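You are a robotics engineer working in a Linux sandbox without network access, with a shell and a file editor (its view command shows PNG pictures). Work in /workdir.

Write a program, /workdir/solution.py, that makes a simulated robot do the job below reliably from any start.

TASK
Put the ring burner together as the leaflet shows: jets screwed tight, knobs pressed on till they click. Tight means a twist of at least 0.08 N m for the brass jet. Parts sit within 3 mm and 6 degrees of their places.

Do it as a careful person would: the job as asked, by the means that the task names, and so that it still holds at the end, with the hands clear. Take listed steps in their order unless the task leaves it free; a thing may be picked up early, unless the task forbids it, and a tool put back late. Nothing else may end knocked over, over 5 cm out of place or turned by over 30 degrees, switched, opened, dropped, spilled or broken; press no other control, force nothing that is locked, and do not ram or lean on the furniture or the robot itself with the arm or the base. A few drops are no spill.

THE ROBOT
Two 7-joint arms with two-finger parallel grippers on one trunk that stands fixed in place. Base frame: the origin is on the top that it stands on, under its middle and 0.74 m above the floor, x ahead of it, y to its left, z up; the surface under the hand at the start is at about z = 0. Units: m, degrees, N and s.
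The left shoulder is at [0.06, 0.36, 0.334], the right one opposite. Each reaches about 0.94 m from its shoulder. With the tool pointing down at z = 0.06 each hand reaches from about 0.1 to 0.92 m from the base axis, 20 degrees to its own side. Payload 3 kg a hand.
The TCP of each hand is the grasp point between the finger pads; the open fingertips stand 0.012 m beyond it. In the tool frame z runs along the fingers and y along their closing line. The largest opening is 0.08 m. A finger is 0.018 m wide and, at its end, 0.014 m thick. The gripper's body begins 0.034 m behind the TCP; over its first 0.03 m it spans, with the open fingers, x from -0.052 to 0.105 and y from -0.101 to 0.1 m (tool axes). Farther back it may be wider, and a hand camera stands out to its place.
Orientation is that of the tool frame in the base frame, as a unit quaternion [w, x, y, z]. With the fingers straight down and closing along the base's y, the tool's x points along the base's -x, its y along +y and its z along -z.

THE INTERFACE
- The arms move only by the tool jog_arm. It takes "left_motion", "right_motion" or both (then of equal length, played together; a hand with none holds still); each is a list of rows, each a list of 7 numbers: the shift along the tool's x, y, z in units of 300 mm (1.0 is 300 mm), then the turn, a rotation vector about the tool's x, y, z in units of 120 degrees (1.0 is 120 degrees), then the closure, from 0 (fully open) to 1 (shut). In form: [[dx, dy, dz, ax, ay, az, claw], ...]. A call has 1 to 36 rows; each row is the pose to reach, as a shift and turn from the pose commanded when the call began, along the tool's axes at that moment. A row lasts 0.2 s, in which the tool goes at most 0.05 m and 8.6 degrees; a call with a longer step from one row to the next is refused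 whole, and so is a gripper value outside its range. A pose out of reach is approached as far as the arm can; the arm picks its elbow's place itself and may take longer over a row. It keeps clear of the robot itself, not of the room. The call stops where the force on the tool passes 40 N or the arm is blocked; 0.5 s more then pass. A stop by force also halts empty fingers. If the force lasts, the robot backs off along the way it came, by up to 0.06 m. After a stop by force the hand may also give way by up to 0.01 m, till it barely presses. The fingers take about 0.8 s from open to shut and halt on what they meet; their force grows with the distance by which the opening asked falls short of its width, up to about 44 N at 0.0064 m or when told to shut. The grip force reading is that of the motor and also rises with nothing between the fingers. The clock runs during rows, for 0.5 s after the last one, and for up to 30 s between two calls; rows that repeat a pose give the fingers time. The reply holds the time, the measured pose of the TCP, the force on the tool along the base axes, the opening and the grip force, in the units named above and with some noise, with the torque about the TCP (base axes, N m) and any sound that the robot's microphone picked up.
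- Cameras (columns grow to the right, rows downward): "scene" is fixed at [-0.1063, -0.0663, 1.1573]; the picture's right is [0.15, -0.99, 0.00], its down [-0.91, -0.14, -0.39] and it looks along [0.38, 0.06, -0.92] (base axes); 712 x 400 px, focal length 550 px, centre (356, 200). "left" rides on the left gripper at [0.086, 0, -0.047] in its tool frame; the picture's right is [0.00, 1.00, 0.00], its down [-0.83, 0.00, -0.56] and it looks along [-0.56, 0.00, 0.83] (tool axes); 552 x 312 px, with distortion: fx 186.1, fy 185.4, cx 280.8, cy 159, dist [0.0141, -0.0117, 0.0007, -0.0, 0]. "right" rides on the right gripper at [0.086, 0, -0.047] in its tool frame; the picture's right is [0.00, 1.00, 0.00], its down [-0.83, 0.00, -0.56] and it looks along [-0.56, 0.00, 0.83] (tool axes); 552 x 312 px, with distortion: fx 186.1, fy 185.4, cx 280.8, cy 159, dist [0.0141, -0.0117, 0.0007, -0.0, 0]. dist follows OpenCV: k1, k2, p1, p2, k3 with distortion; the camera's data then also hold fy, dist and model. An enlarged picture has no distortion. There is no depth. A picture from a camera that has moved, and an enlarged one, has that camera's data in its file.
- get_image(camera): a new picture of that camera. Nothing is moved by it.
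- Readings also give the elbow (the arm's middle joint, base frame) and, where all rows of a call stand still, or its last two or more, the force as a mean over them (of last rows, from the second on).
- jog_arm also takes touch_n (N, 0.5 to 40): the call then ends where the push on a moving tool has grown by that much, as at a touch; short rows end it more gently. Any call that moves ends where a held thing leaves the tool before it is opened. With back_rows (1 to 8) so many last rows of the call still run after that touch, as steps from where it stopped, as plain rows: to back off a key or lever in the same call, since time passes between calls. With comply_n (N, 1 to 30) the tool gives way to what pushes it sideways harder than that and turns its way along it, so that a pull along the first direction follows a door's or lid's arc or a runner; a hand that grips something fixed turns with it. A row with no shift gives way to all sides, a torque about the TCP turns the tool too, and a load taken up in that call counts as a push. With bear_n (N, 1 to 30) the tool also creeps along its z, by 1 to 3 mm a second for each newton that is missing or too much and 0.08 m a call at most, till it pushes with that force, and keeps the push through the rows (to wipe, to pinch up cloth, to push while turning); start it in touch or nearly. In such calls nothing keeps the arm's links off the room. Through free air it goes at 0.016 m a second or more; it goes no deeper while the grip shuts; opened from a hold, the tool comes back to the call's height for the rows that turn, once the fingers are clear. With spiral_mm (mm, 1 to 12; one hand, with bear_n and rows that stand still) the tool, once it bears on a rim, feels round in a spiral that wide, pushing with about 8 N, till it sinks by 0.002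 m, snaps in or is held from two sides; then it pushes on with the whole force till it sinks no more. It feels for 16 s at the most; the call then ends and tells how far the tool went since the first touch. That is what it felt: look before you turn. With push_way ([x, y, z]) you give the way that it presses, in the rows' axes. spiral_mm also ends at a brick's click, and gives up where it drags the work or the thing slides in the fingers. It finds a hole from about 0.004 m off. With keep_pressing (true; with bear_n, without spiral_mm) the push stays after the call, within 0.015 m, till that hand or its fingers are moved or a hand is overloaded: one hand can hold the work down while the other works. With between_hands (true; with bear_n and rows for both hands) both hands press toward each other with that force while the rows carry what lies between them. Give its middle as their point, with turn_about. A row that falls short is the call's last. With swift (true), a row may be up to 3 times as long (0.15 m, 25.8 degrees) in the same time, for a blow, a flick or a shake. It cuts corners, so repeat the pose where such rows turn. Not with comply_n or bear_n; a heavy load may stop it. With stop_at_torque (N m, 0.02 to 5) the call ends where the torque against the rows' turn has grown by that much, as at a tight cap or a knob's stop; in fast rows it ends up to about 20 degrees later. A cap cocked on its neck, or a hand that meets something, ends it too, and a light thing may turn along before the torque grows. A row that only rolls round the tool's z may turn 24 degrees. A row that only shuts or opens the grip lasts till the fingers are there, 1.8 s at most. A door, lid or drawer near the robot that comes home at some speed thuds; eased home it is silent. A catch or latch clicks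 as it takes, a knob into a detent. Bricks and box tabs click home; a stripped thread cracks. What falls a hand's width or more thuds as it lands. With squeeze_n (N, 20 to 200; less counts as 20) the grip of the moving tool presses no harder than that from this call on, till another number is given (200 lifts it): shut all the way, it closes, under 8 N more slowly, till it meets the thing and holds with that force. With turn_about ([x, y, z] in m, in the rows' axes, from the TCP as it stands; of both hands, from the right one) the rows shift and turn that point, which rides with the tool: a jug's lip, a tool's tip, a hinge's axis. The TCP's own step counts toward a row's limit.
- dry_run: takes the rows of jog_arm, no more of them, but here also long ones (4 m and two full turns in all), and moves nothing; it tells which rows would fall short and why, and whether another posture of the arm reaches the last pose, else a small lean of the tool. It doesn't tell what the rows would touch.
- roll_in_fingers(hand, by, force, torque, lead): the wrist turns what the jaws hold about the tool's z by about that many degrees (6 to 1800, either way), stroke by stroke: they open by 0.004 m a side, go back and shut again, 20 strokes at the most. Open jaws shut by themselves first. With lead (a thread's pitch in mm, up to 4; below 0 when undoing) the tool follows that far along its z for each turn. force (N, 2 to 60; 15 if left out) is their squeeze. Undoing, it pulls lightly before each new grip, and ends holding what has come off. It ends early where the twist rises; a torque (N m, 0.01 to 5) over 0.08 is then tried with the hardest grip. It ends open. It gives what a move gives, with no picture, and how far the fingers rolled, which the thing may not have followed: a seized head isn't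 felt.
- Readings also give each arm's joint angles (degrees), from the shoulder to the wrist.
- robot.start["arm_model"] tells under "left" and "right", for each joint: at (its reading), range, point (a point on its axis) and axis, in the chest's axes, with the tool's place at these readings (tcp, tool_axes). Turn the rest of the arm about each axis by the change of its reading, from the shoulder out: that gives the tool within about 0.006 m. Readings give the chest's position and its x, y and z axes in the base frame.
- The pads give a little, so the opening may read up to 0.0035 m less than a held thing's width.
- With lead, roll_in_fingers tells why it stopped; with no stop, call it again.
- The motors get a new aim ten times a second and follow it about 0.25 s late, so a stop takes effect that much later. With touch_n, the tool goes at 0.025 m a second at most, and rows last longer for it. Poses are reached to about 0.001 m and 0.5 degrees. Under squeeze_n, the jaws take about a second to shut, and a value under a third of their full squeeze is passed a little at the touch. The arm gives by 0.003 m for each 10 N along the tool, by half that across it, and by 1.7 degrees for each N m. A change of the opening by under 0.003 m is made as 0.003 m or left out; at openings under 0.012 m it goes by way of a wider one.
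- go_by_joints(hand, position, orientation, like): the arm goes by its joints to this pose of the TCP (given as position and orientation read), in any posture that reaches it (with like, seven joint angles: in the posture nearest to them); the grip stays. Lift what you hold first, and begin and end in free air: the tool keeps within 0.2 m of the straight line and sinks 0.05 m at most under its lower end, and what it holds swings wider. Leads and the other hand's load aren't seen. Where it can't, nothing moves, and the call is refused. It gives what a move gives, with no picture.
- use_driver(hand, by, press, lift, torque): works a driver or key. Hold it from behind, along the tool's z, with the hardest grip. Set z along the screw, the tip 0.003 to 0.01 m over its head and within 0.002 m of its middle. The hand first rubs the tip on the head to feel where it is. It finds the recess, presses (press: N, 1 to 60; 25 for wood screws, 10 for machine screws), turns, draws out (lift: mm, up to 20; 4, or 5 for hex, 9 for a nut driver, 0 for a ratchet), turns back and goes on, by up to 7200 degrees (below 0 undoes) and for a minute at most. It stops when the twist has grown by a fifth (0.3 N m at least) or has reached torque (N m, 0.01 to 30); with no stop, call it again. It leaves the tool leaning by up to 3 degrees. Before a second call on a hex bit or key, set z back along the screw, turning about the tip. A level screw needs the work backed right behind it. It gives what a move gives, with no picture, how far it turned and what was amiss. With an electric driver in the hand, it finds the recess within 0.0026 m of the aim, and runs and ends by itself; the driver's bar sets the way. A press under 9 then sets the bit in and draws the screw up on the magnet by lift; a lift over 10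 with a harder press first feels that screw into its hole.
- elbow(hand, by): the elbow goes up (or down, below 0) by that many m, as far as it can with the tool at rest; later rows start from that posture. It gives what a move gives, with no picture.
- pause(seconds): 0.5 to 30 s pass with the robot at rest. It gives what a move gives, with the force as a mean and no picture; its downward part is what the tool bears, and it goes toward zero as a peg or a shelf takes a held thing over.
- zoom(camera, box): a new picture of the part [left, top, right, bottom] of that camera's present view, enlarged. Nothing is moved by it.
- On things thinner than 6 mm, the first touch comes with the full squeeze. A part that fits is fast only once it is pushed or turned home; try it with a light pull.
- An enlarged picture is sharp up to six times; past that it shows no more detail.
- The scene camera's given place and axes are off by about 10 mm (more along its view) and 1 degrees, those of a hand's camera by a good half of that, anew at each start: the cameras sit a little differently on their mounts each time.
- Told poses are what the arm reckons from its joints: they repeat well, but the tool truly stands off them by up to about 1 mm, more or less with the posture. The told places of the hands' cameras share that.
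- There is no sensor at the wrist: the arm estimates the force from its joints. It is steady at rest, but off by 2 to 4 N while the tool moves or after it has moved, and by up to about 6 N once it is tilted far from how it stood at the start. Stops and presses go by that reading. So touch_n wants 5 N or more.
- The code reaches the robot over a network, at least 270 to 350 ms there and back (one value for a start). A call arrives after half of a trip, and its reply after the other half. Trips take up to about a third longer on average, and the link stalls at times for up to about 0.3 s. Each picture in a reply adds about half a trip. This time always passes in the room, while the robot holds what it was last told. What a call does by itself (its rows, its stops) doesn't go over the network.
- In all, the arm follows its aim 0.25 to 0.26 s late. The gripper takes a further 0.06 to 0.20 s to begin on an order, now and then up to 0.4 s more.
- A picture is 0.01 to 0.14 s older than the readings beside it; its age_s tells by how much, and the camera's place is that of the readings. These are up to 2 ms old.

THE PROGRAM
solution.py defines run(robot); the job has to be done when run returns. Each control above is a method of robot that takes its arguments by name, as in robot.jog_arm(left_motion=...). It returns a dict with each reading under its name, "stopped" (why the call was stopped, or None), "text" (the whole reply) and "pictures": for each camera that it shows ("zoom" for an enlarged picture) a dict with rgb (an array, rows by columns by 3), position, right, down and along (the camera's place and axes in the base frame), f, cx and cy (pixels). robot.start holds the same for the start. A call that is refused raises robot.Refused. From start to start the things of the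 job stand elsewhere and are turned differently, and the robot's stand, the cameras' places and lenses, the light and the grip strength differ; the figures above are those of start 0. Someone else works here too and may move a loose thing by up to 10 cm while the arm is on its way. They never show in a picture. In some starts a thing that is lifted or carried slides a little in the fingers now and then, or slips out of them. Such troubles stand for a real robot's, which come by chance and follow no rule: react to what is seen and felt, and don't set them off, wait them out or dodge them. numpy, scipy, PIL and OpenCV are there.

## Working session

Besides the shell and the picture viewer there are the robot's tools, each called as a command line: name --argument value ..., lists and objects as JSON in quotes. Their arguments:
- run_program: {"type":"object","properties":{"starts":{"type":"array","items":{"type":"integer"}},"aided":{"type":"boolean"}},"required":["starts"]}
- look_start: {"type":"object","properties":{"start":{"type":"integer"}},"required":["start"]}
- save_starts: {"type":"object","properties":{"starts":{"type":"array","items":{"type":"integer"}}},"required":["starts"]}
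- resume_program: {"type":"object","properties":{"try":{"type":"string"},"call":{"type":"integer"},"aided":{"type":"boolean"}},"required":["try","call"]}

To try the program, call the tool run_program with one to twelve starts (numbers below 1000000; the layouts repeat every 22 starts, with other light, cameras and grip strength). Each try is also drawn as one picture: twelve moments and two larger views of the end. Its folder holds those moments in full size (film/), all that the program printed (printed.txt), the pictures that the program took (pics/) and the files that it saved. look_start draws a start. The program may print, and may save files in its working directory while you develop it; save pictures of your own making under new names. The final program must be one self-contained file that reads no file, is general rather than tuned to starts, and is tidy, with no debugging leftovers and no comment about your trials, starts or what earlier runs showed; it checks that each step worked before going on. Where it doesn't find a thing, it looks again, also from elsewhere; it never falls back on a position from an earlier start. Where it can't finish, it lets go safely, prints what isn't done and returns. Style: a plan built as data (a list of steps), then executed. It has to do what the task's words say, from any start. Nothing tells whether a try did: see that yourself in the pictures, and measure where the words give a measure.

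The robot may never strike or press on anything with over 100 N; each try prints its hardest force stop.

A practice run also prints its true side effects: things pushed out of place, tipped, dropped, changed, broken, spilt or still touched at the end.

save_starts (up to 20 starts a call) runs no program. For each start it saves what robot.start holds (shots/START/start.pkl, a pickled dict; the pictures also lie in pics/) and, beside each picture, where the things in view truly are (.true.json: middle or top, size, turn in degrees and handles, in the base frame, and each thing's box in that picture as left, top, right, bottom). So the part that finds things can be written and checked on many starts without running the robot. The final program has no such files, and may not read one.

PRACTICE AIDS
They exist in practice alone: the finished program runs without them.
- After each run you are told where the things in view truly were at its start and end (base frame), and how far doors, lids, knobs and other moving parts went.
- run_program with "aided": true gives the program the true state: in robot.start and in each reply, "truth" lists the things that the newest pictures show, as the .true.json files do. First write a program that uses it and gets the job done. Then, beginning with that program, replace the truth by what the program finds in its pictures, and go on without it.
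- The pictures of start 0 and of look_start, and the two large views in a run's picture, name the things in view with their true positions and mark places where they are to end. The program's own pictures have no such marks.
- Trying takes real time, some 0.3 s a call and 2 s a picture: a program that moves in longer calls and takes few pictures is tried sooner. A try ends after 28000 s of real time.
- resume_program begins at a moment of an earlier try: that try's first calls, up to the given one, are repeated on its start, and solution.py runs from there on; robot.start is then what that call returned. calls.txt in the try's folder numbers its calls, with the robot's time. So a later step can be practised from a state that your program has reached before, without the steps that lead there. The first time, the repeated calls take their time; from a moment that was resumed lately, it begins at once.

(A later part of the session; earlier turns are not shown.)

run_program --starts '[58,36,44,50,53,55,45,33,43,41,30,47]' --aided true

```text
start 58: the program ran to its end; ended at 1661 s after 722 calls; force stops 0; side effects: none; picture: runs/022_start58/film.png
truly, at the start (base frame, m): burner frame middle [0.362, -0.235, 0.041], turned -90.0 degrees; mixing tube middle [0.154, 0.078, 0.032], turned 85.0 degrees; copper air collar middle [0.128, -0.14, 0.009], turned -21.0 degrees; mixing tube middle [0.231, 0.059, 0.042], turned 23.0 degrees; copper air collar middle [0.145, 0.171, 0.009], turned -160.0 degrees; mixing tube middle [0.161, -0.026, 0.032], turned 166.0 degrees; copper air collar middle [0.217, 0.212, 0.017], turned 167.0 degrees; burner ring middle [0.433, 0.1, 0.019], turned -90.0 degrees; centre burner cup middle [0.295, -0.045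, 0.019], turned -90.0 degrees; brass flame ring middle [0.421, -0.687, 0.017], turned -95.0 degrees; brass flame cap middle [0.441, -0.047, 0.019], turned -168.0 degrees; pan support middle [0.27, -0.5, 0.056], turned 0.0 degrees; pan support middle [0.27, -0.548, 0.056], turned 0.0 degrees; pan support middle [0.27, -0.596, 0.056], turned 0.0 degrees; pan support middle [0.27, -0.644, 0.056], turned 0.0 degrees; brass jet middle [0.351, -0.407, 0.018], turned -96.0 degrees
truly, at the end (base frame, m): burner frame middle [0.362, -0.235, 0.041], turned -90.0 degrees; mixing tube middle [0.38, -0.303, 0.062], turned 60.0 degrees; mixing tube middle [0.38, -0.235, 0.062], turned 54.0 degrees; copper air collar middle [0.38, -0.236, 0.043], turned 125.0 degrees; copper air collar middle [0.38, -0.304, 0.043], turned 120.0 degrees; burner ring middle [0.38, -0.235, 0.094], turned -90.0 degrees; centre burner cup middle [0.38, -0.234, 0.094], turned -165.0 degrees; brass flame ring middle [0.381, -0.235, 0.105], turned 85.0 degrees; brass flame cap middle [0.381, -0.234, 0.106], turned 147.0 degrees; pan support middle [0.445, -0.3, 0.091], turned -46.0 degrees; pan support middle [0.445, -0.17, 0.091], turned 45.0 degrees; pan support middle [0.315, -0.17, 0.091], turned 135.0 degrees; pan support middle [0.316, -0.3, 0.091], turned -135.0 degrees; brass jet middle [0.38, -0.235, 0.05], turned 9.0 degrees; brass jet middle [0.38, -0.167, 0.05], turned -118.0 degrees; red valve knob middle [0.237, -0.201, 0.057], turned -35.0 degrees
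The middle jet is in place.
The right jet is in place.
The left jet is in place.
The middle tube is in place.
The right tube is in place.
The left tube is in place.
The middle collar is in place.
The right collar is in place.
The left collar is in place.
The cup is in place.
The burner ring is in place.
The flame ring is in place.
The flame cap is in place.
The pan support 1 is in place.
The pan support 2 is in place.
The pan support 3 is in place.
The pan support 4 is in place.
The right knob is in place.
The left knob is in place.
The burner is put together.
real 2801 cpu 341 sim 1661 calls 722

start 36: the program ran to its end; ended at 2013 s after 808 calls; force stops 0; side effects: none; picture: runs/022_start36/film.png
truly, at the start (base frame, m): burner frame middle [0.362, -0.235, 0.041], turned -90.0 degrees; mixing tube middle [0.154, 0.078, 0.032], turned 85.0 degrees; copper air collar middle [0.128, -0.14, 0.009], turned -21.0 degrees; mixing tube middle [0.231, 0.059, 0.042], turned 23.0 degrees; copper air collar middle [0.145, 0.171, 0.009], turned -160.0 degrees; mixing tube middle [0.161, -0.026, 0.032], turned 166.0 degrees; copper air collar middle [0.217, 0.212, 0.017], turned 167.0 degrees; burner ring middle [0.433, 0.1, 0.019], turned -90.0 degrees; centre burner cup middle [0.295, -0.045, 0.019], turned -90.0 degrees; brass flame ring middle [0.421, -0.687, 0.017], turned -95.0 degrees; brass flame cap middle [0.441, -0.047, 0.019], turned -168.0 degrees; pan support middle [0.27, -0.5, 0.056], turned 0.0 degrees; pan support middle [0.27, -0.548, 0.056], turned 0.0 degrees; pan support middle [0.27, -0.596, 0.056], turned 0.0 degrees; pan support middle [0.27, -0.644, 0.056], turned 0.0 degrees; brass jet middle [0.351, -0.407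, 0.018], turned -96.0 degrees
truly, at the end (base frame, m): burner frame middle [0.362, -0.235, 0.041], turned -90.0 degrees; burner ring middle [0.38, -0.236, 0.094], turned -90.0 degrees; brass flame ring middle [0.381, -0.235, 0.105], turned 86.0 degrees; brass flame cap middle [0.379, -0.235, 0.106], turned 102.0 degrees; pan support middle [0.445, -0.17, 0.091], turned 45.0 degrees; pan support middle [0.445, -0.3, 0.091], turned -45.0 degrees; pan support middle [0.315, -0.3, 0.091], turned -135.0 degrees; brass jet middle [0.38, -0.235, 0.05], turned 28.0 degrees; brass jet middle [0.38, -0.167, 0.05], turned 18.0 degrees; red valve knob middle [0.237, -0.269, 0.057], turned -39.0 degrees; red valve knob middle [0.237, -0.201, 0.057], turned -82.0 degrees; white work board middle [0.36, -0.235, 0.016], turned -90.0 degrees; burner leaflet middle [0.633, -0.235, 0.133], turned -90.0 degrees
The middle jet is in place.
The right jet is in place.
The left jet is in place.
The middle tube is in place.
The right tube is in place.
The left tube is in place.
The middle collar is in place.
The right collar is in place.
The left collar is in place.
The cup is in place.
The burner ring is in place.
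The flame ring is in place.
The flame cap is in place.
The pan support 1 is in place.
The pan support 2 is in place.
The pan support 3 is in place.
The pan support 4 is in place.
The right knob needs another go: the left arm can't reach the knob.
The right knob needs another go: the left arm can't reach the knob.
The right knob is in place.
The left knob needs another go: the left arm did not arrive (out of reach).
The left knob needs another go: the left arm did not arrive (out of reach).
The left knob needs another go: the fingers can't get at a knob.
The left knob is in place.
The burner is put together.
real 3628 cpu 768 sim 2013 calls 808

start 44: the program ran to its end; ended at 1880 s after 818 calls; force stops 0; side effects: none; picture: runs/022_start44/film.png
truly, at the start (base frame, m): burner frame middle [0.362, -0.035, 0.041], turned -90.0 degrees; mixing tube middle [0.205, 0.257, 0.027], turned -107.0 degrees; copper air collar middle [0.201, 0.4, 0.016], turned 0.0 degrees; mixing tube middle [0.143, 0.118, 0.032], turned 144.0 degrees; copper air collar middle [0.266, 0.278, 0.019], turned -71.0 degrees; mixing tube middle [0.142, -0.047, 0.032], turned -132.0 degrees; copper air collar middle [0.293, 0.411, 0.017], turned 157.0 degrees; burner ring middle [0.504, 0.364, 0.019], turned -53.0 degrees; centre burner cup middle [0.205, 0.2, 0.019], turned 161.0 degrees; brass flame ring middle [0.521, -0.396, 0.018], turned -88.0 degrees; brass flame cap middle [0.396, 0.175, 0.019], turned 54.0 degrees; pan support middle [0.27, -0.3, 0.056], turned 0.0 degrees; pan support middle [0.27, -0.348, 0.056], turned 0.0 degrees; pan support middle [0.27, -0.396, 0.056], turned 0.0 degrees; pan support middle [0.27, -0.444, 0.056], turned 0.0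 degrees; brass jet middle [0.39, -0.22, 0.022], turned -90.0 degrees
truly, at the end (base frame, m): burner frame middle [0.362, -0.035, 0.041], turned -90.0 degrees; mixing tube middle [0.38, 0.032, 0.062], turned 136.0 degrees; copper air collar middle [0.38, 0.032, 0.043], turned -5.0 degrees; copper air collar middle [0.381, -0.035, 0.043], turned -116.0 degrees; mixing tube middle [0.381, -0.103, 0.062], turned -162.0 degrees; copper air collar middle [0.38, -0.102, 0.043], turned 6.0 degrees; burner ring middle [0.381, -0.036, 0.094], turned -90.0 degrees; centre burner cup middle [0.381, -0.034, 0.094], turned 116.0 degrees; brass flame ring middle [0.381, -0.036, 0.105], turned -28.0 degrees; brass flame cap middle [0.382, -0.034, 0.106], turned 24.0 degrees; pan support middle [0.316, -0.1, 0.091], turned -135.0 degrees; pan support middle [0.316, 0.03, 0.091], turned 135.0 degrees; pan support middle [0.445, -0.1, 0.091], turned -46.0 degrees; pan support middle [0.445, 0.03, 0.091], turned 45.0 degrees; brass jet middle [0.38, 0.033, 0.05], turned -177.0 degrees; red valve knob middle [0.237, -0.069, 0.057], turned 138.0 degrees
The middle jet is in place.
The right jet is in place.
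The left jet needs another go: the jet slipped out of the fingers.
The left jet is in place.
The middle tube is in place.
The right tube is in place.
The left tube is in place.
The middle collar is in place.
The right collar is in place.
The left collar is in place.
The cup is in place.
The burner ring is in place.
The flame ring is in place.
The flame cap is in place.
The pan support 1 is in place.
The pan support 2 is in place.
The pan support 3 is in place.
The pan support 4 is in place.
The right knob is in place.
The left knob is in place.
The burner is put together.
real 3141 cpu 430 sim 1880 calls 818

start 50: the program ran to its end; ended at 1605 s after 720 calls; force stops 0; side effects: none; picture: runs/022_start50/film.png
truly, at the start (base frame, m): burner frame middle [0.361, -0.035, 0.041], turned -90.0 degrees; mixing tube middle [0.202, 0.289, 0.042], turned -114.0 degrees; copper air collar middle [0.298, 0.375, 0.019], turned -81.0 degrees; mixing tube middle [0.149, 0.183, 0.019], turned -124.0 degrees; copper air collar middle [0.125, 0.146, 0.009], turned -88.0 degrees; mixing tube middle [0.284, 0.268, 0.042], turned 153.0 degrees; copper air collar middle [0.131, -0.007, 0.009], turned 156.0 degrees; burner ring middle [0.518, 0.335, 0.019], turned -110.0 degrees; centre burner cup middle [0.295, 0.155, 0.019], turned -90.0 degrees; brass flame ring middle [0.476, -0.432, 0.018], turned -104.0 degrees; brass flame cap middle [0.49, 0.155, 0.019], turned -90.0 degrees; pan support middle [0.269, -0.3, 0.056], turned 0.0 degrees; pan support middle [0.269, -0.348, 0.056], turned 0.0 degrees; pan support middle [0.269, -0.396, 0.056], turned 0.0 degrees; pan support middle [0.269, -0.444, 0.056], turned 0.0 degrees; brass jet middle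 [0.485, -0.255, 0.018], turned 176.0 degrees
truly, at the end (base frame, m): burner frame middle [0.362, -0.035, 0.041], turned -90.0 degrees; copper air collar middle [0.38, -0.036, 0.043], turned -148.0 degrees; burner ring middle [0.38, -0.036, 0.094], turned -90.0 degrees; centre burner cup middle [0.38, -0.035, 0.094], turned -116.0 degrees; brass flame ring middle [0.379, -0.036, 0.105], turned -44.0 degrees; brass flame cap middle [0.38, -0.034, 0.106], turned -29.0 degrees; pan support middle [0.315, -0.1, 0.091], turned -136.0 degrees; pan support middle [0.316, 0.029, 0.091], turned 135.0 degrees; pan support middle [0.445, -0.1, 0.091], turned -45.0 degrees; pan support middle [0.444, 0.029, 0.091], turned 45.0 degrees; brass jet middle [0.38, -0.103, 0.05], turned 20.0 degrees; brass jet middle [0.38, -0.035, 0.05], turned -38.0 degrees; red valve knob middle [0.237, -0.001, 0.057], turned 129.0 degrees; red valve knob middle [0.237, -0.069, 0.057], turned -141.0 degrees; white work board middle [0.36, -0.035, 0.016], turned -90.0 degrees; burner leaflet middle [0.633, -0.035, 0.133], turned -90.0 degrees
The middle jet is in place.
The right jet is in place.
The left jet is in place.
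The middle tube is in place.
The right tube is in place.
The left tube is in place.
The middle collar is in place.
The right collar is in place.
The left collar is in place.
The cup is in place.
The burner ring is in place.
The flame ring is in place.
The flame cap is in place.
The pan support 1 is in place.
The pan support 2 is in place.
The pan support 3 is in place.
The pan support 4 is in place.
The right knob is in place.
The left knob is in place.
The burner is put together.
real 2620 cpu 265 sim 1604 calls 720

start 53: the program ran to its end; ended at 1901 s after 893 calls; force stops 0; side effects: none; picture: runs/022_start53/film.png
truly, at the start (base frame, m): burner frame middle [0.361, -0.035, 0.041], turned -90.0 degrees; mixing tube middle [0.263, 0.374, 0.042], turned -55.0 degrees; copper air collar middle [0.187, 0.395, 0.015], turned 130.0 degrees; mixing tube middle [0.139, 0.188, 0.019], turned 97.0 degrees; copper air collar middle [0.277, 0.268, 0.019], turned -91.0 degrees; mixing tube middle [0.261, 0.189, 0.042], turned 93.0 degrees; copper air collar middle [0.148, -0.038, 0.009], turned 137.0 degrees; burner ring middle [0.478, 0.342, 0.019], turned 12.0 degrees; centre burner cup middle [0.154, 0.057, 0.009], turned -105.0 degrees; brass flame ring middle [0.499, -0.379, 0.018], turned 96.0 degrees; brass flame cap middle [0.413, 0.16, 0.019], turned -165.0 degrees; pan support middle [0.269, -0.3, 0.056], turned 0.0 degrees; pan support middle [0.269, -0.348, 0.056], turned 0.0 degrees; pan support middle [0.269, -0.396, 0.056], turned 0.0 degrees; pan support middle [0.269, -0.444, 0.056], turned 0.0 degrees; brass jet middle [0.394, -0.204, 0.018], turned -119.0 degrees
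truly, at the end (base frame, m): burner frame middle [0.362, -0.035, 0.041], turned -90.0 degrees; burner ring middle [0.38, -0.036, 0.094], turned 89.0 degrees; centre burner cup middle [0.381, -0.036, 0.094], turned -165.0 degrees; brass flame ring middle [0.381, -0.036, 0.105], turned -174.0 degrees; brass flame cap middle [0.381, -0.035, 0.106], turned 150.0 degrees; pan support middle [0.315, -0.1, 0.091], turned -135.0 degrees; pan support middle [0.445, -0.1, 0.091], turned -46.0 degrees; pan support middle [0.445, 0.03, 0.091], turned 45.0 degrees; brass jet middle [0.38, -0.103, 0.05], turned 157.0 degrees; brass jet middle [0.38, 0.033, 0.05], turned 33.0 degrees; red valve knob middle [0.237, -0.069, 0.057], turned -13.0 degrees; red valve knob middle [0.237, -0.001, 0.057], turned 65.0 degrees; white work board middle [0.36, -0.035, 0.016], turned -90.0 degrees; burner leaflet middle [0.633, -0.035, 0.133], turned -90.0 degrees
The middle jet needs another go: the jet slipped out of the fingers.
The middle jet is in place.
The right jet is in place.
The left jet is in place.
The middle tube is in place.
The right tube is in place.
The left tube needs another go: the tube slipped out of the fingers.
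The left tube is in place.
The middle collar is in place.
The right collar is in place.
The left collar is in place.
The cup is in place.
The burner ring is in place.
The flame ring is in place.
The flame cap is in place.
The pan support 1 is in place.
The pan support 2 is in place.
The pan support 3 is in place.
The pan support 4 is in place.
The right knob is in place.
The left knob is in place.
The burner is put together.
real 3173 cpu 484 sim 1900 calls 893

start 55: the program ran to its end; ended at 1688 s after 783 calls; force stops 0; side effects: none; picture: runs/022_start55/film.png
truly, at the start (base frame, m): burner frame middle [0.362, -0.235, 0.041], turned -90.0 degrees; mixing tube middle [0.296, 0.108, 0.042], turned -174.0 degrees; copper air collar middle [0.144, 0.144, 0.009], turned -165.0 degrees; mixing tube middle [0.213, 0.149, 0.042], turned -140.0 degrees; copper air collar middle [0.161, -0.092, 0.009], turned -16.0 degrees; mixing tube middle [0.229, 0.044, 0.042], turned -138.0 degrees; copper air collar middle [0.13, 0.056, 0.009], turned 90.0 degrees; burner ring middle [0.481, 0.181, 0.019], turned 73.0 degrees; centre burner cup middle [0.236, -0.062, 0.019], turned 6.0 degrees; brass flame ring middle [0.47, -0.616, 0.018], turned -40.0 degrees; brass flame cap middle [0.49, -0.045, 0.019], turned -90.0 degrees; pan support middle [0.27, -0.5, 0.056], turned 0.0 degrees; pan support middle [0.27, -0.548, 0.056], turned 0.0 degrees; pan support middle [0.27, -0.596, 0.056], turned 0.0 degrees; pan support middle [0.27, -0.644, 0.056], turned 0.0 degrees; brass jet middle [0.39, -0.42, 0.022], turned -90.0 degrees
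truly, at the end (base frame, m): burner frame middle [0.362, -0.235, 0.041], turned -90.0 degrees; burner ring middle [0.381, -0.236, 0.094], turned 90.0 degrees; brass flame ring middle [0.381, -0.235, 0.105], turned 66.0 degrees; brass flame cap middle [0.381, -0.236, 0.106], turned -165.0 degrees; pan support middle [0.445, -0.17, 0.091], turned 46.0 degrees; pan support middle [0.445, -0.3, 0.091], turned -44.0 degrees; pan support middle [0.315, -0.3, 0.091], turned -135.0 degrees; brass jet middle [0.38, -0.303, 0.05], turned 130.0 degrees; red valve knob middle [0.237, -0.201, 0.057], turned 143.0 degrees; red valve knob middle [0.237, -0.269, 0.057], turned -36.0 degrees; white work board middle [0.36, -0.235, 0.016], turned -90.0 degrees; burner leaflet middle [0.633, -0.235, 0.133], turned -90.0 degrees
The middle jet is in place.
The right jet needs another go: the jet slipped out of the fingers.
The right jet is in place.
The left jet is in place.
The middle tube is in place.
The right tube is in place.
The left tube is in place.
The middle collar is in place.
The right collar is in place.
The left collar is in place.
The cup is in place.
The burner ring is in place.
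The flame ring is in place.
The flame cap is in place.
The pan support 1 is in place.
The pan support 2 is in place.
The pan support 3 is in place.
The pan support 4 is in place.
The right knob is in place.
The left knob is in place.
The burner is put together.
real 2789 cpu 335 sim 1688 calls 783

start 45: the program ran to its end; ended at 1810 s after 795 calls; force stops 0; side effects: none; picture: runs/022_start45/film.png
truly, at the start (base frame, m): burner frame middle [0.362, -0.135, 0.041], turned -90.0 degrees; mixing tube middle [0.154, 0.209, 0.032], turned 74.0 degrees; copper air collar middle [0.259, 0.25, 0.019], turned 86.0 degrees; mixing tube middle [0.22, 0.04, 0.042], turned -83.0 degrees; copper air collar middle [0.126, 0.026, 0.009], turned -132.0 degrees; mixing tube middle [0.235, 0.167, 0.042], turned 172.0 degrees; copper air collar middle [0.148, 0.124, 0.009], turned -68.0 degrees; burner ring middle [0.452, 0.304, 0.019], turned -89.0 degrees; centre burner cup middle [0.305, 0.093, 0.019], turned -94.0 degrees; brass flame ring middle [0.503, -0.501, 0.018], turned -64.0 degrees; brass flame cap middle [0.49, 0.055, 0.019], turned -90.0 degrees; pan support middle [0.27, -0.4, 0.056], turned 0.0 degrees; pan support middle [0.27, -0.448, 0.056], turned 0.0 degrees; pan support middle [0.27, -0.496, 0.056], turned 0.0 degrees; pan support middle [0.27, -0.544, 0.056], turned 0.0 degrees; brass jet middle [0.371, -0.297, 0.019], turned -124.0 degrees
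truly, at the end (base frame, m): burner frame middle [0.362, -0.135, 0.041], turned -90.0 degrees; copper air collar middle [0.381, -0.204, 0.043], turned 42.0 degrees; mixing tube middle [0.381, -0.135, 0.062], turned -128.0 degrees; mixing tube middle [0.381, -0.203, 0.062], turned 128.0 degrees; copper air collar middle [0.381, -0.135, 0.043], turned -129.0 degrees; burner ring middle [0.381, -0.136, 0.094], turned 90.0 degrees; brass flame ring middle [0.381, -0.136, 0.105], turned -4.0 degrees; brass flame cap middle [0.38, -0.135, 0.106], turned -105.0 degrees; pan support middle [0.316, -0.2, 0.091], turned -135.0 degrees; pan support middle [0.445, -0.07, 0.091], turned 45.0 degrees; pan support middle [0.445, -0.2, 0.091], turned -45.0 degrees; red valve knob middle [0.237, -0.101, 0.057], turned -131.0 degrees; red valve knob middle [0.237, -0.169, 0.057], turned -16.0 degrees; white work board middle [0.36, -0.135, 0.016], turned -90.0 degrees; burner leaflet middle [0.633, -0.135, 0.133], turned -90.0 degrees
The middle jet is in place.
The right jet is in place.
The left jet is in place.
The middle tube is in place.
The right tube is in place.
The left tube is in place.
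The middle collar is in place.
The right collar is in place.
The left collar is in place.
The cup is in place.
The burner ring is in place.
The flame ring is in place.
The flame cap is in place.
The pan support 1 is in place.
The pan support 2 is in place.
The pan support 3 is in place.
The pan support 4 is in place.
The right knob is in place.
The left knob needs another go: the fingers can't get at that knob.
The left knob needs another go: the fingers can't get at a knob.
The left knob needs another go: the fingers can't get at that knob.
The left knob needs another go: the fingers can't get at a knob.
The left knob is in place.
The burner is put together.
real 3003 cpu 365 sim 1810 calls 795

start 33: the program ran to its end; ended at 1791 s after 751 calls; force stops 0; side effects: none; picture: runs/022_start33/film.png
truly, at the start (base frame, m): burner frame middle [0.362, -0.235, 0.041], turned -90.0 degrees; mixing tube middle [0.296, 0.108, 0.042], turned -174.0 degrees; copper air collar middle [0.144, 0.144, 0.009], turned -165.0 degrees; mixing tube middle [0.213, 0.149, 0.042], turned -140.0 degrees; copper air collar middle [0.161, -0.092, 0.009], turned -16.0 degrees; mixing tube middle [0.229, 0.044, 0.042], turned -138.0 degrees; copper air collar middle [0.13, 0.056, 0.009], turned 90.0 degrees; burner ring middle [0.481, 0.181, 0.019], turned 73.0 degrees; centre burner cup middle [0.236, -0.062, 0.019], turned 6.0 degrees; brass flame ring middle [0.47, -0.616, 0.018], turned -40.0 degrees; brass flame cap middle [0.49, -0.045, 0.019], turned -90.0 degrees; pan support middle [0.27, -0.5, 0.056], turned 0.0 degrees; pan support middle [0.27, -0.548, 0.056], turned 0.0 degrees; pan support middle [0.27, -0.596, 0.056], turned 0.0 degrees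; pan support middle [0.27, -0.644, 0.056], turned 0.0 degrees; brass jet middle [0.39, -0.42, 0.022], turned -90.0 degrees
truly, at the end (base frame, m): burner frame middle [0.362, -0.235, 0.041], turned -90.0 degrees; copper air collar middle [0.38, -0.236, 0.043], turned 120.0 degrees; burner ring middle [0.381, -0.236, 0.094], turned 90.0 degrees; centre burner cup middle [0.38, -0.236, 0.094], turned 4.0 degrees; brass flame ring middle [0.381, -0.235, 0.105], turned 65.0 degrees; brass flame cap middle [0.381, -0.236, 0.106], turned -90.0 degrees; pan support middle [0.444, -0.17, 0.091], turned 45.0 degrees; pan support middle [0.446, -0.3, 0.091], turned -45.0 degrees; pan support middle [0.316, -0.3, 0.091], turned -135.0 degrees; red valve knob middle [0.237, -0.269, 0.057], turned 127.0 degrees; red valve knob middle [0.237, -0.201, 0.057], turned -41.0 degrees; white work board middle [0.36, -0.235, 0.016], turned -90.0 degrees; burner leaflet middle [0.633, -0.235, 0.133], turned -90.0 degrees
The middle jet is in place.
The right jet is in place.
The left jet is in place.
The middle tube is in place.
The right tube is in place.
The left tube is in place.
The middle collar is in place.
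The right collar is in place.
The left collar is in place.
The cup is in place.
The burner ring is in place.
The flame ring is in place.
The flame cap is in place.
The pan support 1 is in place.
The pan support 2 is in place.
The pan support 3 is in place.
The pan support 4 is in place.
The right knob needs another go: the left arm can't reach the knob.
The right knob needs another go: the left arm can't reach the knob.
The right knob is in place.
The left knob needs another go: the left arm can't reach the knob.
The left knob needs another go: the left arm can't reach the knob.
The left knob needs another go: the fingers can't get at a knob.
The left knob needs another go: the left arm can't reach the knob.
The left knob is in place.
The burner is put together.
real 3117 cpu 526 sim 1791 calls 751

start 43: the program ran to its end; ended at 1740 s after 777 calls; force stops 0; side effects: none; picture: runs/022_start43/film.png
truly, at the start (base frame, m): burner frame middle [0.361, -0.085, 0.041], turned -90.0 degrees; mixing tube middle [0.13, 0.179, 0.032], turned -19.0 degrees; copper air collar middle [0.207, 0.34, 0.019], turned 139.0 degrees; mixing tube middle [0.298, 0.232, 0.042], turned -90.0 degrees; copper air collar middle [0.18, 0.245, 0.016], turned -9.0 degrees; mixing tube middle [0.163, 0.054, 0.032], turned -11.0 degrees; copper air collar middle [0.199, 0.161, 0.019], turned 68.0 degrees; burner ring middle [0.433, 0.25, 0.019], turned -90.0 degrees; centre burner cup middle [0.295, 0.105, 0.019], turned -90.0 degrees; brass flame ring middle [0.436, -0.446, 0.018], turned -20.0 degrees; brass flame cap middle [0.376, 0.107, 0.019], turned -16.0 degrees; pan support middle [0.269, -0.35, 0.056], turned 0.0 degrees; pan support middle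 [0.269, -0.398, 0.056], turned 0.0 degrees; pan support middle [0.269, -0.446, 0.056], turned 0.0 degrees; pan support middle [0.269, -0.494, 0.056], turned 0.0 degrees; brass jet middle [0.492, -0.259, 0.018], turned -142.0 degrees
truly, at the end (base frame, m): burner frame middle [0.362, -0.085, 0.041], turned -90.0 degrees; copper air collar middle [0.381, -0.086, 0.043], turned 23.0 degrees; burner ring middle [0.382, -0.085, 0.094], turned -90.0 degrees; centre burner cup middle [0.382, -0.085, 0.094], turned -120.0 degrees; brass flame ring middle [0.382, -0.086, 0.105], turned 25.0 degrees; brass flame cap middle [0.383, -0.086, 0.106], turned -57.0 degrees; pan support middle [0.316, -0.15, 0.091], turned -135.0 degrees; pan support middle [0.445, -0.02, 0.091], turned 45.0 degrees; pan support middle [0.446, -0.15, 0.091], turned -45.0 degrees; red valve knob middle [0.237, -0.119, 0.057], turned 11.0 degrees; red valve knob middle [0.237, -0.051, 0.057], turned -95.0 degrees; white work board middle [0.36, -0.085, 0.016], turned -90.0 degrees; burner leaflet middle [0.633, -0.085, 0.133], turned -90.0 degrees
The middle jet is in place.
The right jet is in place.
The left jet is in place.
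The middle tube is in place.
The right tube is in place.
The left tube is in place.
The middle collar is in place.
The right collar is in place.
The left collar is in place.
The cup is in place.
The burner ring is in place.
The flame ring is in place.
The flame cap needs another go: the flame cap slipped out of the fingers.
The flame cap is in place.
The pan support 1 is in place.
The pan support 2 is in place.
The pan support 3 is in place.
The pan support 4 is in place.
The right knob is in place.
The left knob is in place.
The burner is put together.
real 2981 cpu 394 sim 1740 calls 777

start 41: the program ran to its end; ended at 1537 s after 703 calls; force stops 0; side effects: none; picture: runs/022_start41/film.png
truly, at the start (base frame, m): burner frame middle [0.361, 0.065, 0.041], turned -90.0 degrees; mixing tube middle [0.163, 0.515, 0.032], turned -79.0 degrees; copper air collar middle [0.283, 0.495, 0.019], turned -10.0 degrees; mixing tube middle [0.149, 0.266, 0.032], turned 5.0 degrees; copper air collar middle [0.158, 0.145, 0.009], turned -75.0 degrees; mixing tube middle [0.145, 0.44, 0.032], turned -107.0 degrees; copper air collar middle [0.193, 0.342, 0.019], turned 136.0 degrees; burner ring middle [0.475, 0.491, 0.019], turned -56.0 degrees; centre burner cup middle [0.295, 0.255, 0.019], turned -90.0 degrees; brass flame ring middle [0.496, -0.32, 0.018], turned -120.0 degrees; brass flame cap middle [0.49, 0.255, 0.019], turned -90.0 degrees; pan support middle [0.269, -0.2, 0.056], turned 0.0 degrees; pan support middle [0.269, -0.248, 0.056], turned 0.0 degrees; pan support middle [0.269, -0.296, 0.056], turned 0.0 degrees; pan support middle [0.269, -0.344, 0.056], turned 0.0 degrees; brass jet middle [0.45, -0.113, 0.019],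 turned -141.0 degrees
truly, at the end (base frame, m): burner frame middle [0.362, 0.065, 0.041], turned -90.0 degrees; burner ring middle [0.381, 0.064, 0.094], turned -91.0 degrees; brass flame ring middle [0.38, 0.065, 0.105], turned -90.0 degrees; brass flame cap middle [0.381, 0.065, 0.106], turned -45.0 degrees; pan support middle [0.315, 0.0, 0.091], turned -135.0 degrees; pan support middle [0.445, 0.0, 0.091], turned -46.0 degrees; pan support middle [0.445, 0.13, 0.091], turned 45.0 degrees; brass jet middle [0.38, 0.065, 0.05], turned 79.0 degrees; brass jet middle [0.38, 0.133, 0.05], turned -168.0 degrees; brass jet middle [0.38, -0.003, 0.05], turned -81.0 degrees; red valve knob middle [0.237, 0.099, 0.057], turned -86.0 degrees; red valve knob middle [0.237, 0.031, 0.057], turned 177.0 degrees; white work board middle [0.36, 0.065, 0.016], turned -90.0 degrees; burner leaflet middle [0.633, 0.065, 0.133], turned -90.0 degrees
The middle jet is in place.
The right jet is in place.
The left jet is in place.
The middle tube is in place.
The right tube is in place.
The left tube is in place.
The middle collar is in place.
The right collar is in place.
The left collar is in place.
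The cup is in place.
The burner ring is in place.
The flame ring is in place.
The flame cap is in place.
The pan support 1 is in place.
The pan support 2 is in place.
The pan support 3 is in place.
The pan support 4 is in place.
The right knob is in place.
The left knob is in place.
The burner is put together.
real 2547 cpu 249 sim 1537 calls 703

start 30: the program ran to its end; ended at 1661 s after 742 calls; force stops 0; side effects: none; picture: runs/022_start30/film.png
truly, at the start (base frame, m): burner frame middle [0.362, -0.135, 0.041], turned -90.0 degrees; copper air collar middle [0.316, 0.176, 0.019], turned -55.0 degrees; mixing tube middle [0.243, 0.195, 0.042], turned -131.0 degrees; copper air collar middle [0.171, -0.067, 0.014], turned -7.0 degrees; mixing tube middle [0.16, 0.135, 0.032], turned 106.0 degrees; copper air collar middle [0.152, 0.047, 0.009], turned 23.0 degrees; burner ring middle [0.523, 0.213, 0.019], turned -3.0 degrees; centre burner cup middle [0.25, 0.086, 0.019], turned -39.0 degrees; brass flame ring middle [0.429, -0.587, 0.017], turned -8.0 degrees; brass flame cap middle [0.49, 0.055, 0.019], turned -90.0 degrees; pan support middle [0.27, -0.4, 0.056], turned 0.0 degrees; pan support middle [0.27, -0.448, 0.056], turned 0.0 degrees; pan support middle [0.27, -0.496, 0.056], turned 0.0 degrees; pan support middle [0.27, -0.544, 0.056], turned 0.0 degrees; brass jet middle [0.442, -0.298, 0.018], turned 138.0 degrees; brass jet middle [0.333, -0.332, 0.018], turned -17.0 degrees
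truly, at the end (base frame, m): burner frame middle [0.361, -0.135, 0.041], turned -90.0 degrees; burner ring middle [0.38, -0.134, 0.094], turned -91.0 degrees; brass flame ring middle [0.38, -0.135, 0.105], turned 150.0 degrees; brass flame cap middle [0.381, -0.137, 0.106], turned -90.0 degrees; pan support middle [0.315, -0.2, 0.091], turned -135.0 degrees; pan support middle [0.444, -0.07, 0.091], turned 45.0 degrees; pan support middle [0.445, -0.2, 0.091], turned -45.0 degrees; brass jet middle [0.38, -0.203, 0.05], turned 17.0 degrees; red valve knob middle [0.237, -0.101, 0.057], turned -2.0 degrees; red valve knob middle [0.237, -0.169, 0.057], turned -128.0 degrees; white work board middle [0.36, -0.135, 0.016], turned -90.0 degrees; burner leaflet middle [0.633, -0.135, 0.133], turned -90.0 degrees
The middle jet is in place.
The right jet is in place.
The left jet is in place.
The middle tube is in place.
The right tube is in place.
The left tube is in place.
The middle collar is in place.
The right collar is in place.
The left collar is in place.
The cup is in place.
The burner ring is in place.
The flame ring is in place.
The flame cap is in place.
The pan support 1 is in place.
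The pan support 2 is in place.
The pan support 3 is in place.
The pan support 4 is in place.
The right knob is in place.
The left knob is in place.
The burner is put together.
real 2778 cpu 292 sim 1660 calls 742

start 47: the program ran to its end; ended at 1767 s after 808 calls; force stops 0; side effects: none; picture: runs/022_start47/film.png
truly, at the start (base frame, m): burner frame middle [0.362, -0.135, 0.041], turned -90.0 degrees; mixing tube middle [0.301, 0.154, 0.042], turned 97.0 degrees; copper air collar middle [0.134, 0.154, 0.009], turned -112.0 degrees; mixing tube middle [0.129, 0.009, 0.032], turned 120.0 degrees; copper air collar middle [0.32, 0.271, 0.019], turned 98.0 degrees; mixing tube middle [0.142, 0.235, 0.032], turned 33.0 degrees; copper air collar middle [0.218, 0.297, 0.019], turned 81.0 degrees; burner ring middle [0.456, 0.247, 0.019], turned 4.0 degrees; centre burner cup middle [0.295, 0.055, 0.019], turned -90.0 degrees; brass flame ring middle [0.495, -0.545, 0.017], turned 18.0 degrees; brass flame cap middle [0.392, 0.053, 0.019], turned -180.0 degrees; pan support middle [0.27, -0.4, 0.056], turned 0.0 degrees; pan support middle [0.27, -0.448, 0.056], turned 0.0 degrees; pan support middle [0.27, -0.496, 0.056], turned 0.0 degrees; pan support middle [0.27, -0.544, 0.056], turned 0.0 degrees; brass jet middle [0.327, -0.349, 0.018], turned 68.0 degrees
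truly, at the end (base frame, m): burner frame middle [0.362, -0.135, 0.041], turned -90.0 degrees; burner ring middle [0.38, -0.136, 0.094], turned -90.0 degrees; brass flame ring middle [0.381, -0.136, 0.105], turned 128.0 degrees; brass flame cap middle [0.381, -0.134, 0.106], turned 166.0 degrees; pan support middle [0.316, -0.2, 0.091], turned -135.0 degrees; pan support middle [0.445, -0.07, 0.091], turned 45.0 degrees; pan support middle [0.445, -0.199, 0.091], turned -45.0 degrees; brass jet middle [0.38, -0.203, 0.05], turned 9.0 degrees; red valve knob middle [0.237, -0.101, 0.057], turned 144.0 degrees; red valve knob middle [0.237, -0.169, 0.057], turned 7.0 degrees; white work board middle [0.36, -0.135, 0.016], turned -90.0 degrees; burner leaflet middle [0.633, -0.135, 0.133], turned -90.0 degrees
The middle jet is in place.
The right jet needs another go: the jet slipped out of the fingers.
The right jet is in place.
The left jet is in place.
The middle tube is in place.
The right tube is in place.
The left tube is in place.
The middle collar is in place.
The right collar is in place.
The left collar is in place.
The cup is in place.
The burner ring is in place.
The flame ring is in place.
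The flame cap is in place.
The pan support 1 is in place.
The pan support 2 is in place.
The pan support 3 is in place.
The pan support 4 is in place.
The right knob is in place.
The left knob is in place.
The burner is put together.
real 2928 cpu 400 sim 1766 calls 808
```

```bash
cd /workdir; cat sec; for s in 36 33; do echo == $s; W=175 ./lg 022 $s | sed -n '/fit_part right knob/,$p' | grep -v 'frame share' | grep -E 'plan|spot|!|reach|meet|fit_part|cpu|set_down' | cut -c1-200; done
```

```text
#!/bin/bash
# sec run start "step name" [maxlines] [skip]: log of a step
W=${W:-170} ./lg $1 $2 | awk -v n="$3" '/> fit_part/{on=index($0,n)} on' | tail -n +${5:-1} | head -${4:-60}
== 36
643 1479.6 > fit_part right knob
643 1479.6 = plan left cost 22.5 final (176.4 -282.1 28.7) tilt -18 gap 38 q [-52, 39, -27, 114, -1, 18, 83]
643 1479.6 < cpu taking 21
650 1520.7 = spot (176.9 -285.7 6.1) t19.3 
650 1520.7 = plan left cost 20.0 final (175.9 -282.5 28.8) tilt -18 gap 38 q [-53, 38, -26, 114, -1, 18, 81]
650 1520.7 < cpu taking 21
651 1520.7 = spot (176.9 -285.7 6.1) t19.3 
653 1549.2 ! the left arm can't reach the knob
653 1549.2 ! the left arm can't reach the knob
653 1549.2 < cpu fit_part 48
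653 1549.2 > fit_part right knob
653 1549.2 = plan left cost 45.1 final (175.8 -282.5 28.9) tilt -18 gap 38 q [-53, 38, -26, 114, -1, 18, 81]
653 1549.2 < cpu taking 22
654 1549.2 = spot (176.8 -285.8 6.2) t19.3 
656 1576.1 ! the left arm can't reach the knob
656 1576.1 ! the left arm can't reach the knob
656 1576.1 < cpu fit_part 25
656 1576.1 > fit_part right knob
656 1576.1 = plan none
656 1576.1 < cpu taking 110
656 1576.1 = plan right cost 16.2 final (200.3 -537.3 26.6) tilt 25 gap 44 q [-36, -1, -14, 166, -4, 40, -2]
663 1621.3 = spot (198.6 -536.6 10.8) t0.3 
669 1634.4 > set_down
679 1653.6 = spot (241.4 -75.5 10.8) t0.1 
679 1653.6 = plan none
679 1653.6 < cpu taking 109
679 1653.6 = plan left cost 7.2 final (241.4 -75.4 28.8) tilt -0 gap 44 q [-44, 17, -21, 142, 15, 23, 27]
687 1699.4 = spot (239.8 -75.4 10.7) t0.3 
711 1741.9 < cpu fit_part 237
711 1741.9 > fit_part left knob
711 1741.9 = plan none
711 1741.9 = plan left cost 22.4 final (175.7 -282.6 29.0) tilt -18 gap 38 q [-53, 38, -26, 114, -1, 18, 81]
711 1741.9 < cpu taking 21
716 1777.0 . jog_ l 8 (175.5 -282.5 90.3) t20 F [-3, 1, 3] g37.9 left hand out of reach, approached as far as the arm can: row 8 (row 8: the arm would meet the robot's body; s
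716 1777.0 ! the left arm did not arrive (out of reach)
716 1777.0 < cpu fit_part 21
716 1777.0 > fit_part left knob
716 1777.0 = plan none
716 1777.0 = plan left cost 45.1 final (175.7 -282.6 29.0) tilt -18 gap 38 q [-53, 38, -26, 114, -1, 18, 81]
716 1777.0 < cpu taking 20
717 1777.0 = spot (176.8 -285.9 6.1) t19.3 
718 1800.3 . jog_ l 1 (175.6 -282.5 90.4) t20 F [-3, 1, 3] g37.9 left hand out of reach, approached as far as the arm can: row 1 (row 1: the arm would meet the robot's body; s
718 1800.3 ! the left arm did not arrive (out of reach)
718 1800.3 ! the left arm did not arrive (out of reach)
718 1800.3 < cpu fit_part 22
718 1800.3 > fit_part left knob
718 1800.3 = plan none
718 1800.3 = plan none
718 1800.3 < cpu taking 115
718 1800.3 ! the fingers can't get at a knob
718 1800.3 < cpu fit_part 115
718 1800.3 > fit_part left knob
754 1872.8 < cpu take_stock 13
754 1872.8 = plan none
754 1872.8 = plan left cost 20.3 final (176.8 -281.7 27.2) tilt -18 gap 38 q [-51, 37, -26, 117, -1, 16, 81]
754 1872.8 < cpu taking 23
761 1922.4 = spot (176.3 -286.1 5.6) t18.9 
767 1934.8 > set_down
778 1954.3 = spot (240.7 -94.1 10.5) t0.2 
778 1954.3 = plan none
778 1954.3 = plan left cost 5.5 final (240.7 -94.0 24.5) tilt -0 gap 44 q [-57, 18, -10, 139, 8, 23, 16]
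783 1967.2 = spot (240.5 -93.2 10.5) t0.2 
807 2008.6 < cpu fit_part 46
== 33
602 1352.3 > fit_part right knob
602 1352.3 = plan left cost 19.6 final (172.9 -269.8 24.6) tilt -15 gap 38 q [-56, 38, -23, 110, -1, 31, 77]
602 1352.3 < cpu taking 13
609 1383.7 = spot (168.3 -271.2 0.5) t0.3 
611 1386.5 ! the left arm can't reach the knob
611 1386.5 ! the left arm can't reach the knob
611 1386.5 < cpu fit_part 14
611 1386.5 > fit_part right knob
611 1386.5 = plan left cost 44.7 final (172.1 -268.9 25.9) tilt -15 gap 38 q [-54, 37, -23, 111, -1, 30, 79]
611 1386.5 < cpu taking 13
612 1386.5 = spot (168.5 -271.1 0.6) t0.4 
614 1402.6 ! the left arm can't reach the knob
614 1402.6 ! the left arm can't reach the knob
614 1402.6 < cpu fit_part 14
614 1402.6 > fit_part right knob
614 1402.6 = plan none
614 1402.6 < cpu taking 65
614 1402.6 = plan right cost 19.6 final (176.7 -457.3 17.1) tilt 40 gap 44 q [-46, 4, 22, 168, -22, 48, -2]
621 1448.8 = spot (172.5 -457.7 0.9) t0.2 
627 1460.7 > set_down
637 1479.3 = spot (240.1 -74.8 11.0) t0.1 
637 1479.3 = plan none
637 1479.3 < cpu taking 64
637 1479.3 = plan left cost 7.2 final (240.2 -74.8 29.0) tilt -0 gap 44 q [-44, 17, -21, 142, 15, 23, 27]
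645 1527.9 = spot (239.4 -73.1 10.8) t0.2 
669 1570.6 < cpu fit_part 142
669 1570.6 > fit_part left knob
669 1570.6 = plan left cost 19.8 final (172.2 -268.9 24.6) tilt -15 gap 38 q [-55, 37, -23, 111, -1, 30, 79]
669 1570.6 < cpu taking 14
675 1598.5 = spot (168.6 -271.3 0.4) t0.5 
677 1601.3 ! the left arm can't reach the knob
677 1601.3 ! the left arm can't reach the knob
677 1601.3 < cpu fit_part 16
677 1601.3 > fit_part left knob
677 1601.3 = plan left cost 44.6 final (172.3 -269.1 25.9) tilt -15 gap 38 q [-55, 37, -23, 111, -1, 31, 78]
677 1601.3 < cpu taking 13
678 1601.3 = spot (168.5 -271.3 0.4) t0.5 
680 1617.1 ! the left arm can't reach the knob
680 1617.1 ! the left arm can't reach the knob
680 1617.1 < cpu fit_part 14
680 1617.1 > fit_part left knob
680 1617.1 = plan none
680 1617.1 < cpu taking 62
680 1617.1 = plan none
680 1617.1 ! the fingers can't get at a knob
680 1617.1 < cpu fit_part 62
680 1617.1 > fit_part left knob
716 1687.1 < cpu take_stock 13
716 1687.1 = plan left cost 21.7 final (172.6 -270.3 25.0) tilt -15 gap 38 q [-54, 38, -23, 111, -1, 31, 79]
716 1687.1 < cpu taking 13
723 1728.5 = spot (168.1 -270.9 0.2) t0.3 
725 1731.2 ! the left arm can't reach the knob
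725 1731.2 ! the left arm can't reach the knob
725 1731.2 < cpu fit_part 28
725 1731.2 > fit_part left knob
725 1731.2 = plan left cost 44.6 final (172.0 -268.7 24.1) tilt -15 gap 38 q [-55, 37, -23, 111, -1, 30, 79]
725 1731.2 < cpu taking 13
726 1731.2 = spot (168.4 -271.0 0.4) t0.4 
750 1787.1 < cpu fit_part 17
```

```bash
cd /workdir && for s in 45 58 55; do echo == $s; W=175 ./lg 022 $s | sed -n '/fit_part right knob/,$p' | grep -v 'frame share' | grep -E 'plan|spot|!|reach|meet|fit_part|cpu|set_down' | cut -c1-200; done; ls runs/022_start33; grep -n dry runs/022_start33/calls.txt | tail -12 | cut -c1-300
```

```text
== 45
595 1342.1 > fit_part right knob
595 1342.1 = plan left cost 10.1 final (156.1 -123.6 17.4) tilt 15 gap 44 q [-53, 25, -21, 129, -2, 38, -42]
602 1365.3 = spot (152.2 -122.6 1.4) t0.4 
626 1406.1 > fit_part left knob
626 1406.1 = plan none
626 1406.1 = plan left cost 23.6 final (180.0 -317.5 23.2) tilt -30 gap 44 q [-35, 51, -42, 107, -1, 22, 99]
633 1422.7 = spot (163.6 -324.5 16.4) t87.3 
633 1422.7 = plan none
633 1422.7 ! the fingers can't get at that knob
633 1422.7 < cpu fit_part 16
633 1422.7 > fit_part left knob
633 1422.7 = plan none
633 1422.7 = plan none
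633 1422.7 ! the fingers can't get at a knob
633 1422.7 > fit_part left knob
669 1476.4 < cpu take_stock 18
669 1476.4 = plan none
669 1476.4 = plan left cost 23.8 final (180.9 -318.7 23.4) tilt -31 gap 44 q [-56, 46, -18, 95, -27, 43, 121]
678 1516.8 = spot (183.1 -319.3 7.6) t26.8 
678 1516.8 = plan left cost 22.3 final (180.0 -318.1 24.3) tilt -29 gap 44 q [-47, 48, -30, 99, -14, 35, 110]
679 1516.8 = spot (167.6 -320.6 15.5) t85.0 
679 1516.8 = plan left cost 21.2 final (183.3 -319.1 21.8) tilt -30 gap 44 q [-45, 56, -34, 85, -1, 54, 107]
681 1516.8 = spot (169.1 -321.5 16.6) t85.1 
681 1516.8 = plan right cost 24.9 final (189.0 -316.6 25.9) tilt 55 gap 44 q [10, 6, 6, 165, 1, 64, 1]
689 1561.2 = spot (183.4 -319.4 7.8) t25.4 
689 1561.2 = plan left cost 23.8 final (180.7 -318.2 24.5) tilt -30 gap 44 q [-46, 49, -31, 98, -14, 38, 112]
695 1583.8 = spot (175.5 -322.7 5.2) t21.3 
695 1583.8 = plan left cost 32.0 final (172.2 -320.1 30.1) tilt -36 gap 44 q [-30, 55, -47, 108, -1, 21, 99]
700 1598.5 = spot (159.8 -327.3 16.1) t85.9 
700 1598.5 = plan none
700 1598.5 ! the fingers can't get at that knob
700 1598.5 < cpu fit_part 74
700 1598.5 > fit_part left knob
700 1598.5 = plan none
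700 1598.5 = plan none
700 1598.5 ! the fingers can't get at a knob
700 1598.5 > fit_part left knob
736 1654.8 < cpu take_stock 15
736 1654.8 = plan none
736 1654.8 = plan left cost 24.0 final (180.3 -318.6 23.4) tilt -31 gap 44 q [-56, 46, -19, 96, -27, 42, 120]
744 1694.4 = spot (175.8 -322.1 5.1) t21.7 
744 1694.4 = plan left cost 25.4 final (174.2 -320.9 25.0) tilt -34 gap 44 q [-53, 47, -23, 96, -27, 42, 119]
745 1694.4 = spot (174.4 -322.6 4.5) t14.3 
745 1694.4 = plan left cost 29.7 final (172.6 -320.0 30.8) tilt -37 gap 44 q [-30, 57, -47, 102, -1, 32, 102]
746 1694.4 = spot (175.0 -322.4 4.8) t15.4 
752 1722.8 > set_down
763 1744.3 = spot (302.9 29.5 11.0) t0.3 
763 1744.3 = plan none
763 1744.3 = plan left cost 5.6 final (302.9 29.5 25.0) tilt 0 gap 44 q [-53, 10, -1, 154, 0, 17, 37]
771 1767.8 = spot (303.0 30.2 11.2) t0.4 
794 1805.6 < cpu fit_part 50
== 58
631 1418.2 > fit_part right knob
631 1418.2 = plan left cost 22.4 final (175.4 -281.7 29.3) tilt -19 gap 38 q [-51, 39, -27, 114, -1, 19, 84]
631 1418.2 < cpu taking 21
638 1460.0 = spot (177.9 -286.3 6.5) t19.1 
638 1460.0 = plan left cost 18.1 final (175.9 -283.1 29.1) tilt -18 gap 38 q [-53, 38, -26, 114, -1, 18, 82]
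638 1460.0 < cpu taking 21
639 1460.0 = spot (177.8 -286.4 6.4) t19.1 
645 1499.6 > set_down
656 1519.0 = spot (239.6 -75.8 10.9) t0.4 
656 1519.0 = plan none
656 1519.0 = plan left cost 7.2 final (239.7 -75.7 28.9) tilt -0 gap 44 q [-43, 17, -22, 142, 15, 23, 27]
662 1536.1 = spot (239.4 -75.9 10.8) t0.1 
686 1577.7 < cpu fit_part 62
686 1577.7 > fit_part left knob
686 1577.7 = plan none
686 1577.7 = plan right cost 16.3 final (199.3 -537.0 26.8) tilt 25 gap 44 q [-36, -1, -14, 166, -4, 40, -2]
694 1604.3 = spot (197.3 -534.9 11.1) t0.3 
721 1657.1 < cpu fit_part 16
== 55
671 1443.5 > fit_part right knob
671 1443.5 = plan left cost 21.6 final (172.2 -268.3 25.4) tilt -15 gap 38 q [-54, 37, -23, 111, -1, 30, 79]
671 1443.5 < cpu taking 13
678 1477.0 = spot (169.3 -272.7 0.9) t0.2 
684 1489.3 > set_down
694 1507.9 = spot (320.3 -75.5 10.5) t0.3 
694 1507.9 = plan none
694 1507.9 = plan left cost 7.0 final (320.2 -75.5 28.5) tilt 0 gap 44 q [-60, 20, 1, 136, 0, 25, 46]
699 1520.1 = spot (320.4 -75.4 10.9) t0.3 
724 1564.9 < cpu fit_part 26
724 1564.9 > fit_part left knob
724 1564.9 = plan none
724 1564.9 = plan right cost 19.7 final (176.6 -455.8 16.8) tilt 40 gap 44 q [-46, 4, 23, 168, -22, 48, -2]
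732 1588.5 = spot (172.5 -456.2 1.0) t0.1 
738 1600.0 > set_down
748 1618.3 = spot (241.3 -92.8 11.0) t0.1 
748 1618.3 = plan none
748 1618.3 = plan left cost 5.6 final (241.3 -92.8 25.0) tilt -0 gap 44 q [-57, 18, -10, 139, 8, 23, 16]
756 1637.8 = spot (242.0 -93.5 11.0) t0.3 
782 1684.0 < cpu fit_part 13
calls.txt
film
film.png
log.txt
pics
printed.txt
solution.py
views.pkl
578:578 1321.3 s dry_run
590:590 1340.0 s dry_run
607:607 1386.9 s dry_run
610:610 1402.9 s dry_run
619:619 1451.4 s dry_run
643:643 1531.6 s dry_run
654:654 1551.3 s dry_run
673:673 1601.6 s dry_run
676:676 1617.5 s dry_run
721:721 1731.5 s dry_run
724:724 1748.0 s dry_run
735:735 1767.7 s dry_run
```

```bash
cd /workdir && export OMP_NUM_THREADS=1 OPENBLAS_NUM_THREADS=1 && ./vw 022 45:633,678,679,681,695,700,744,745
```

```text
(no output)
```

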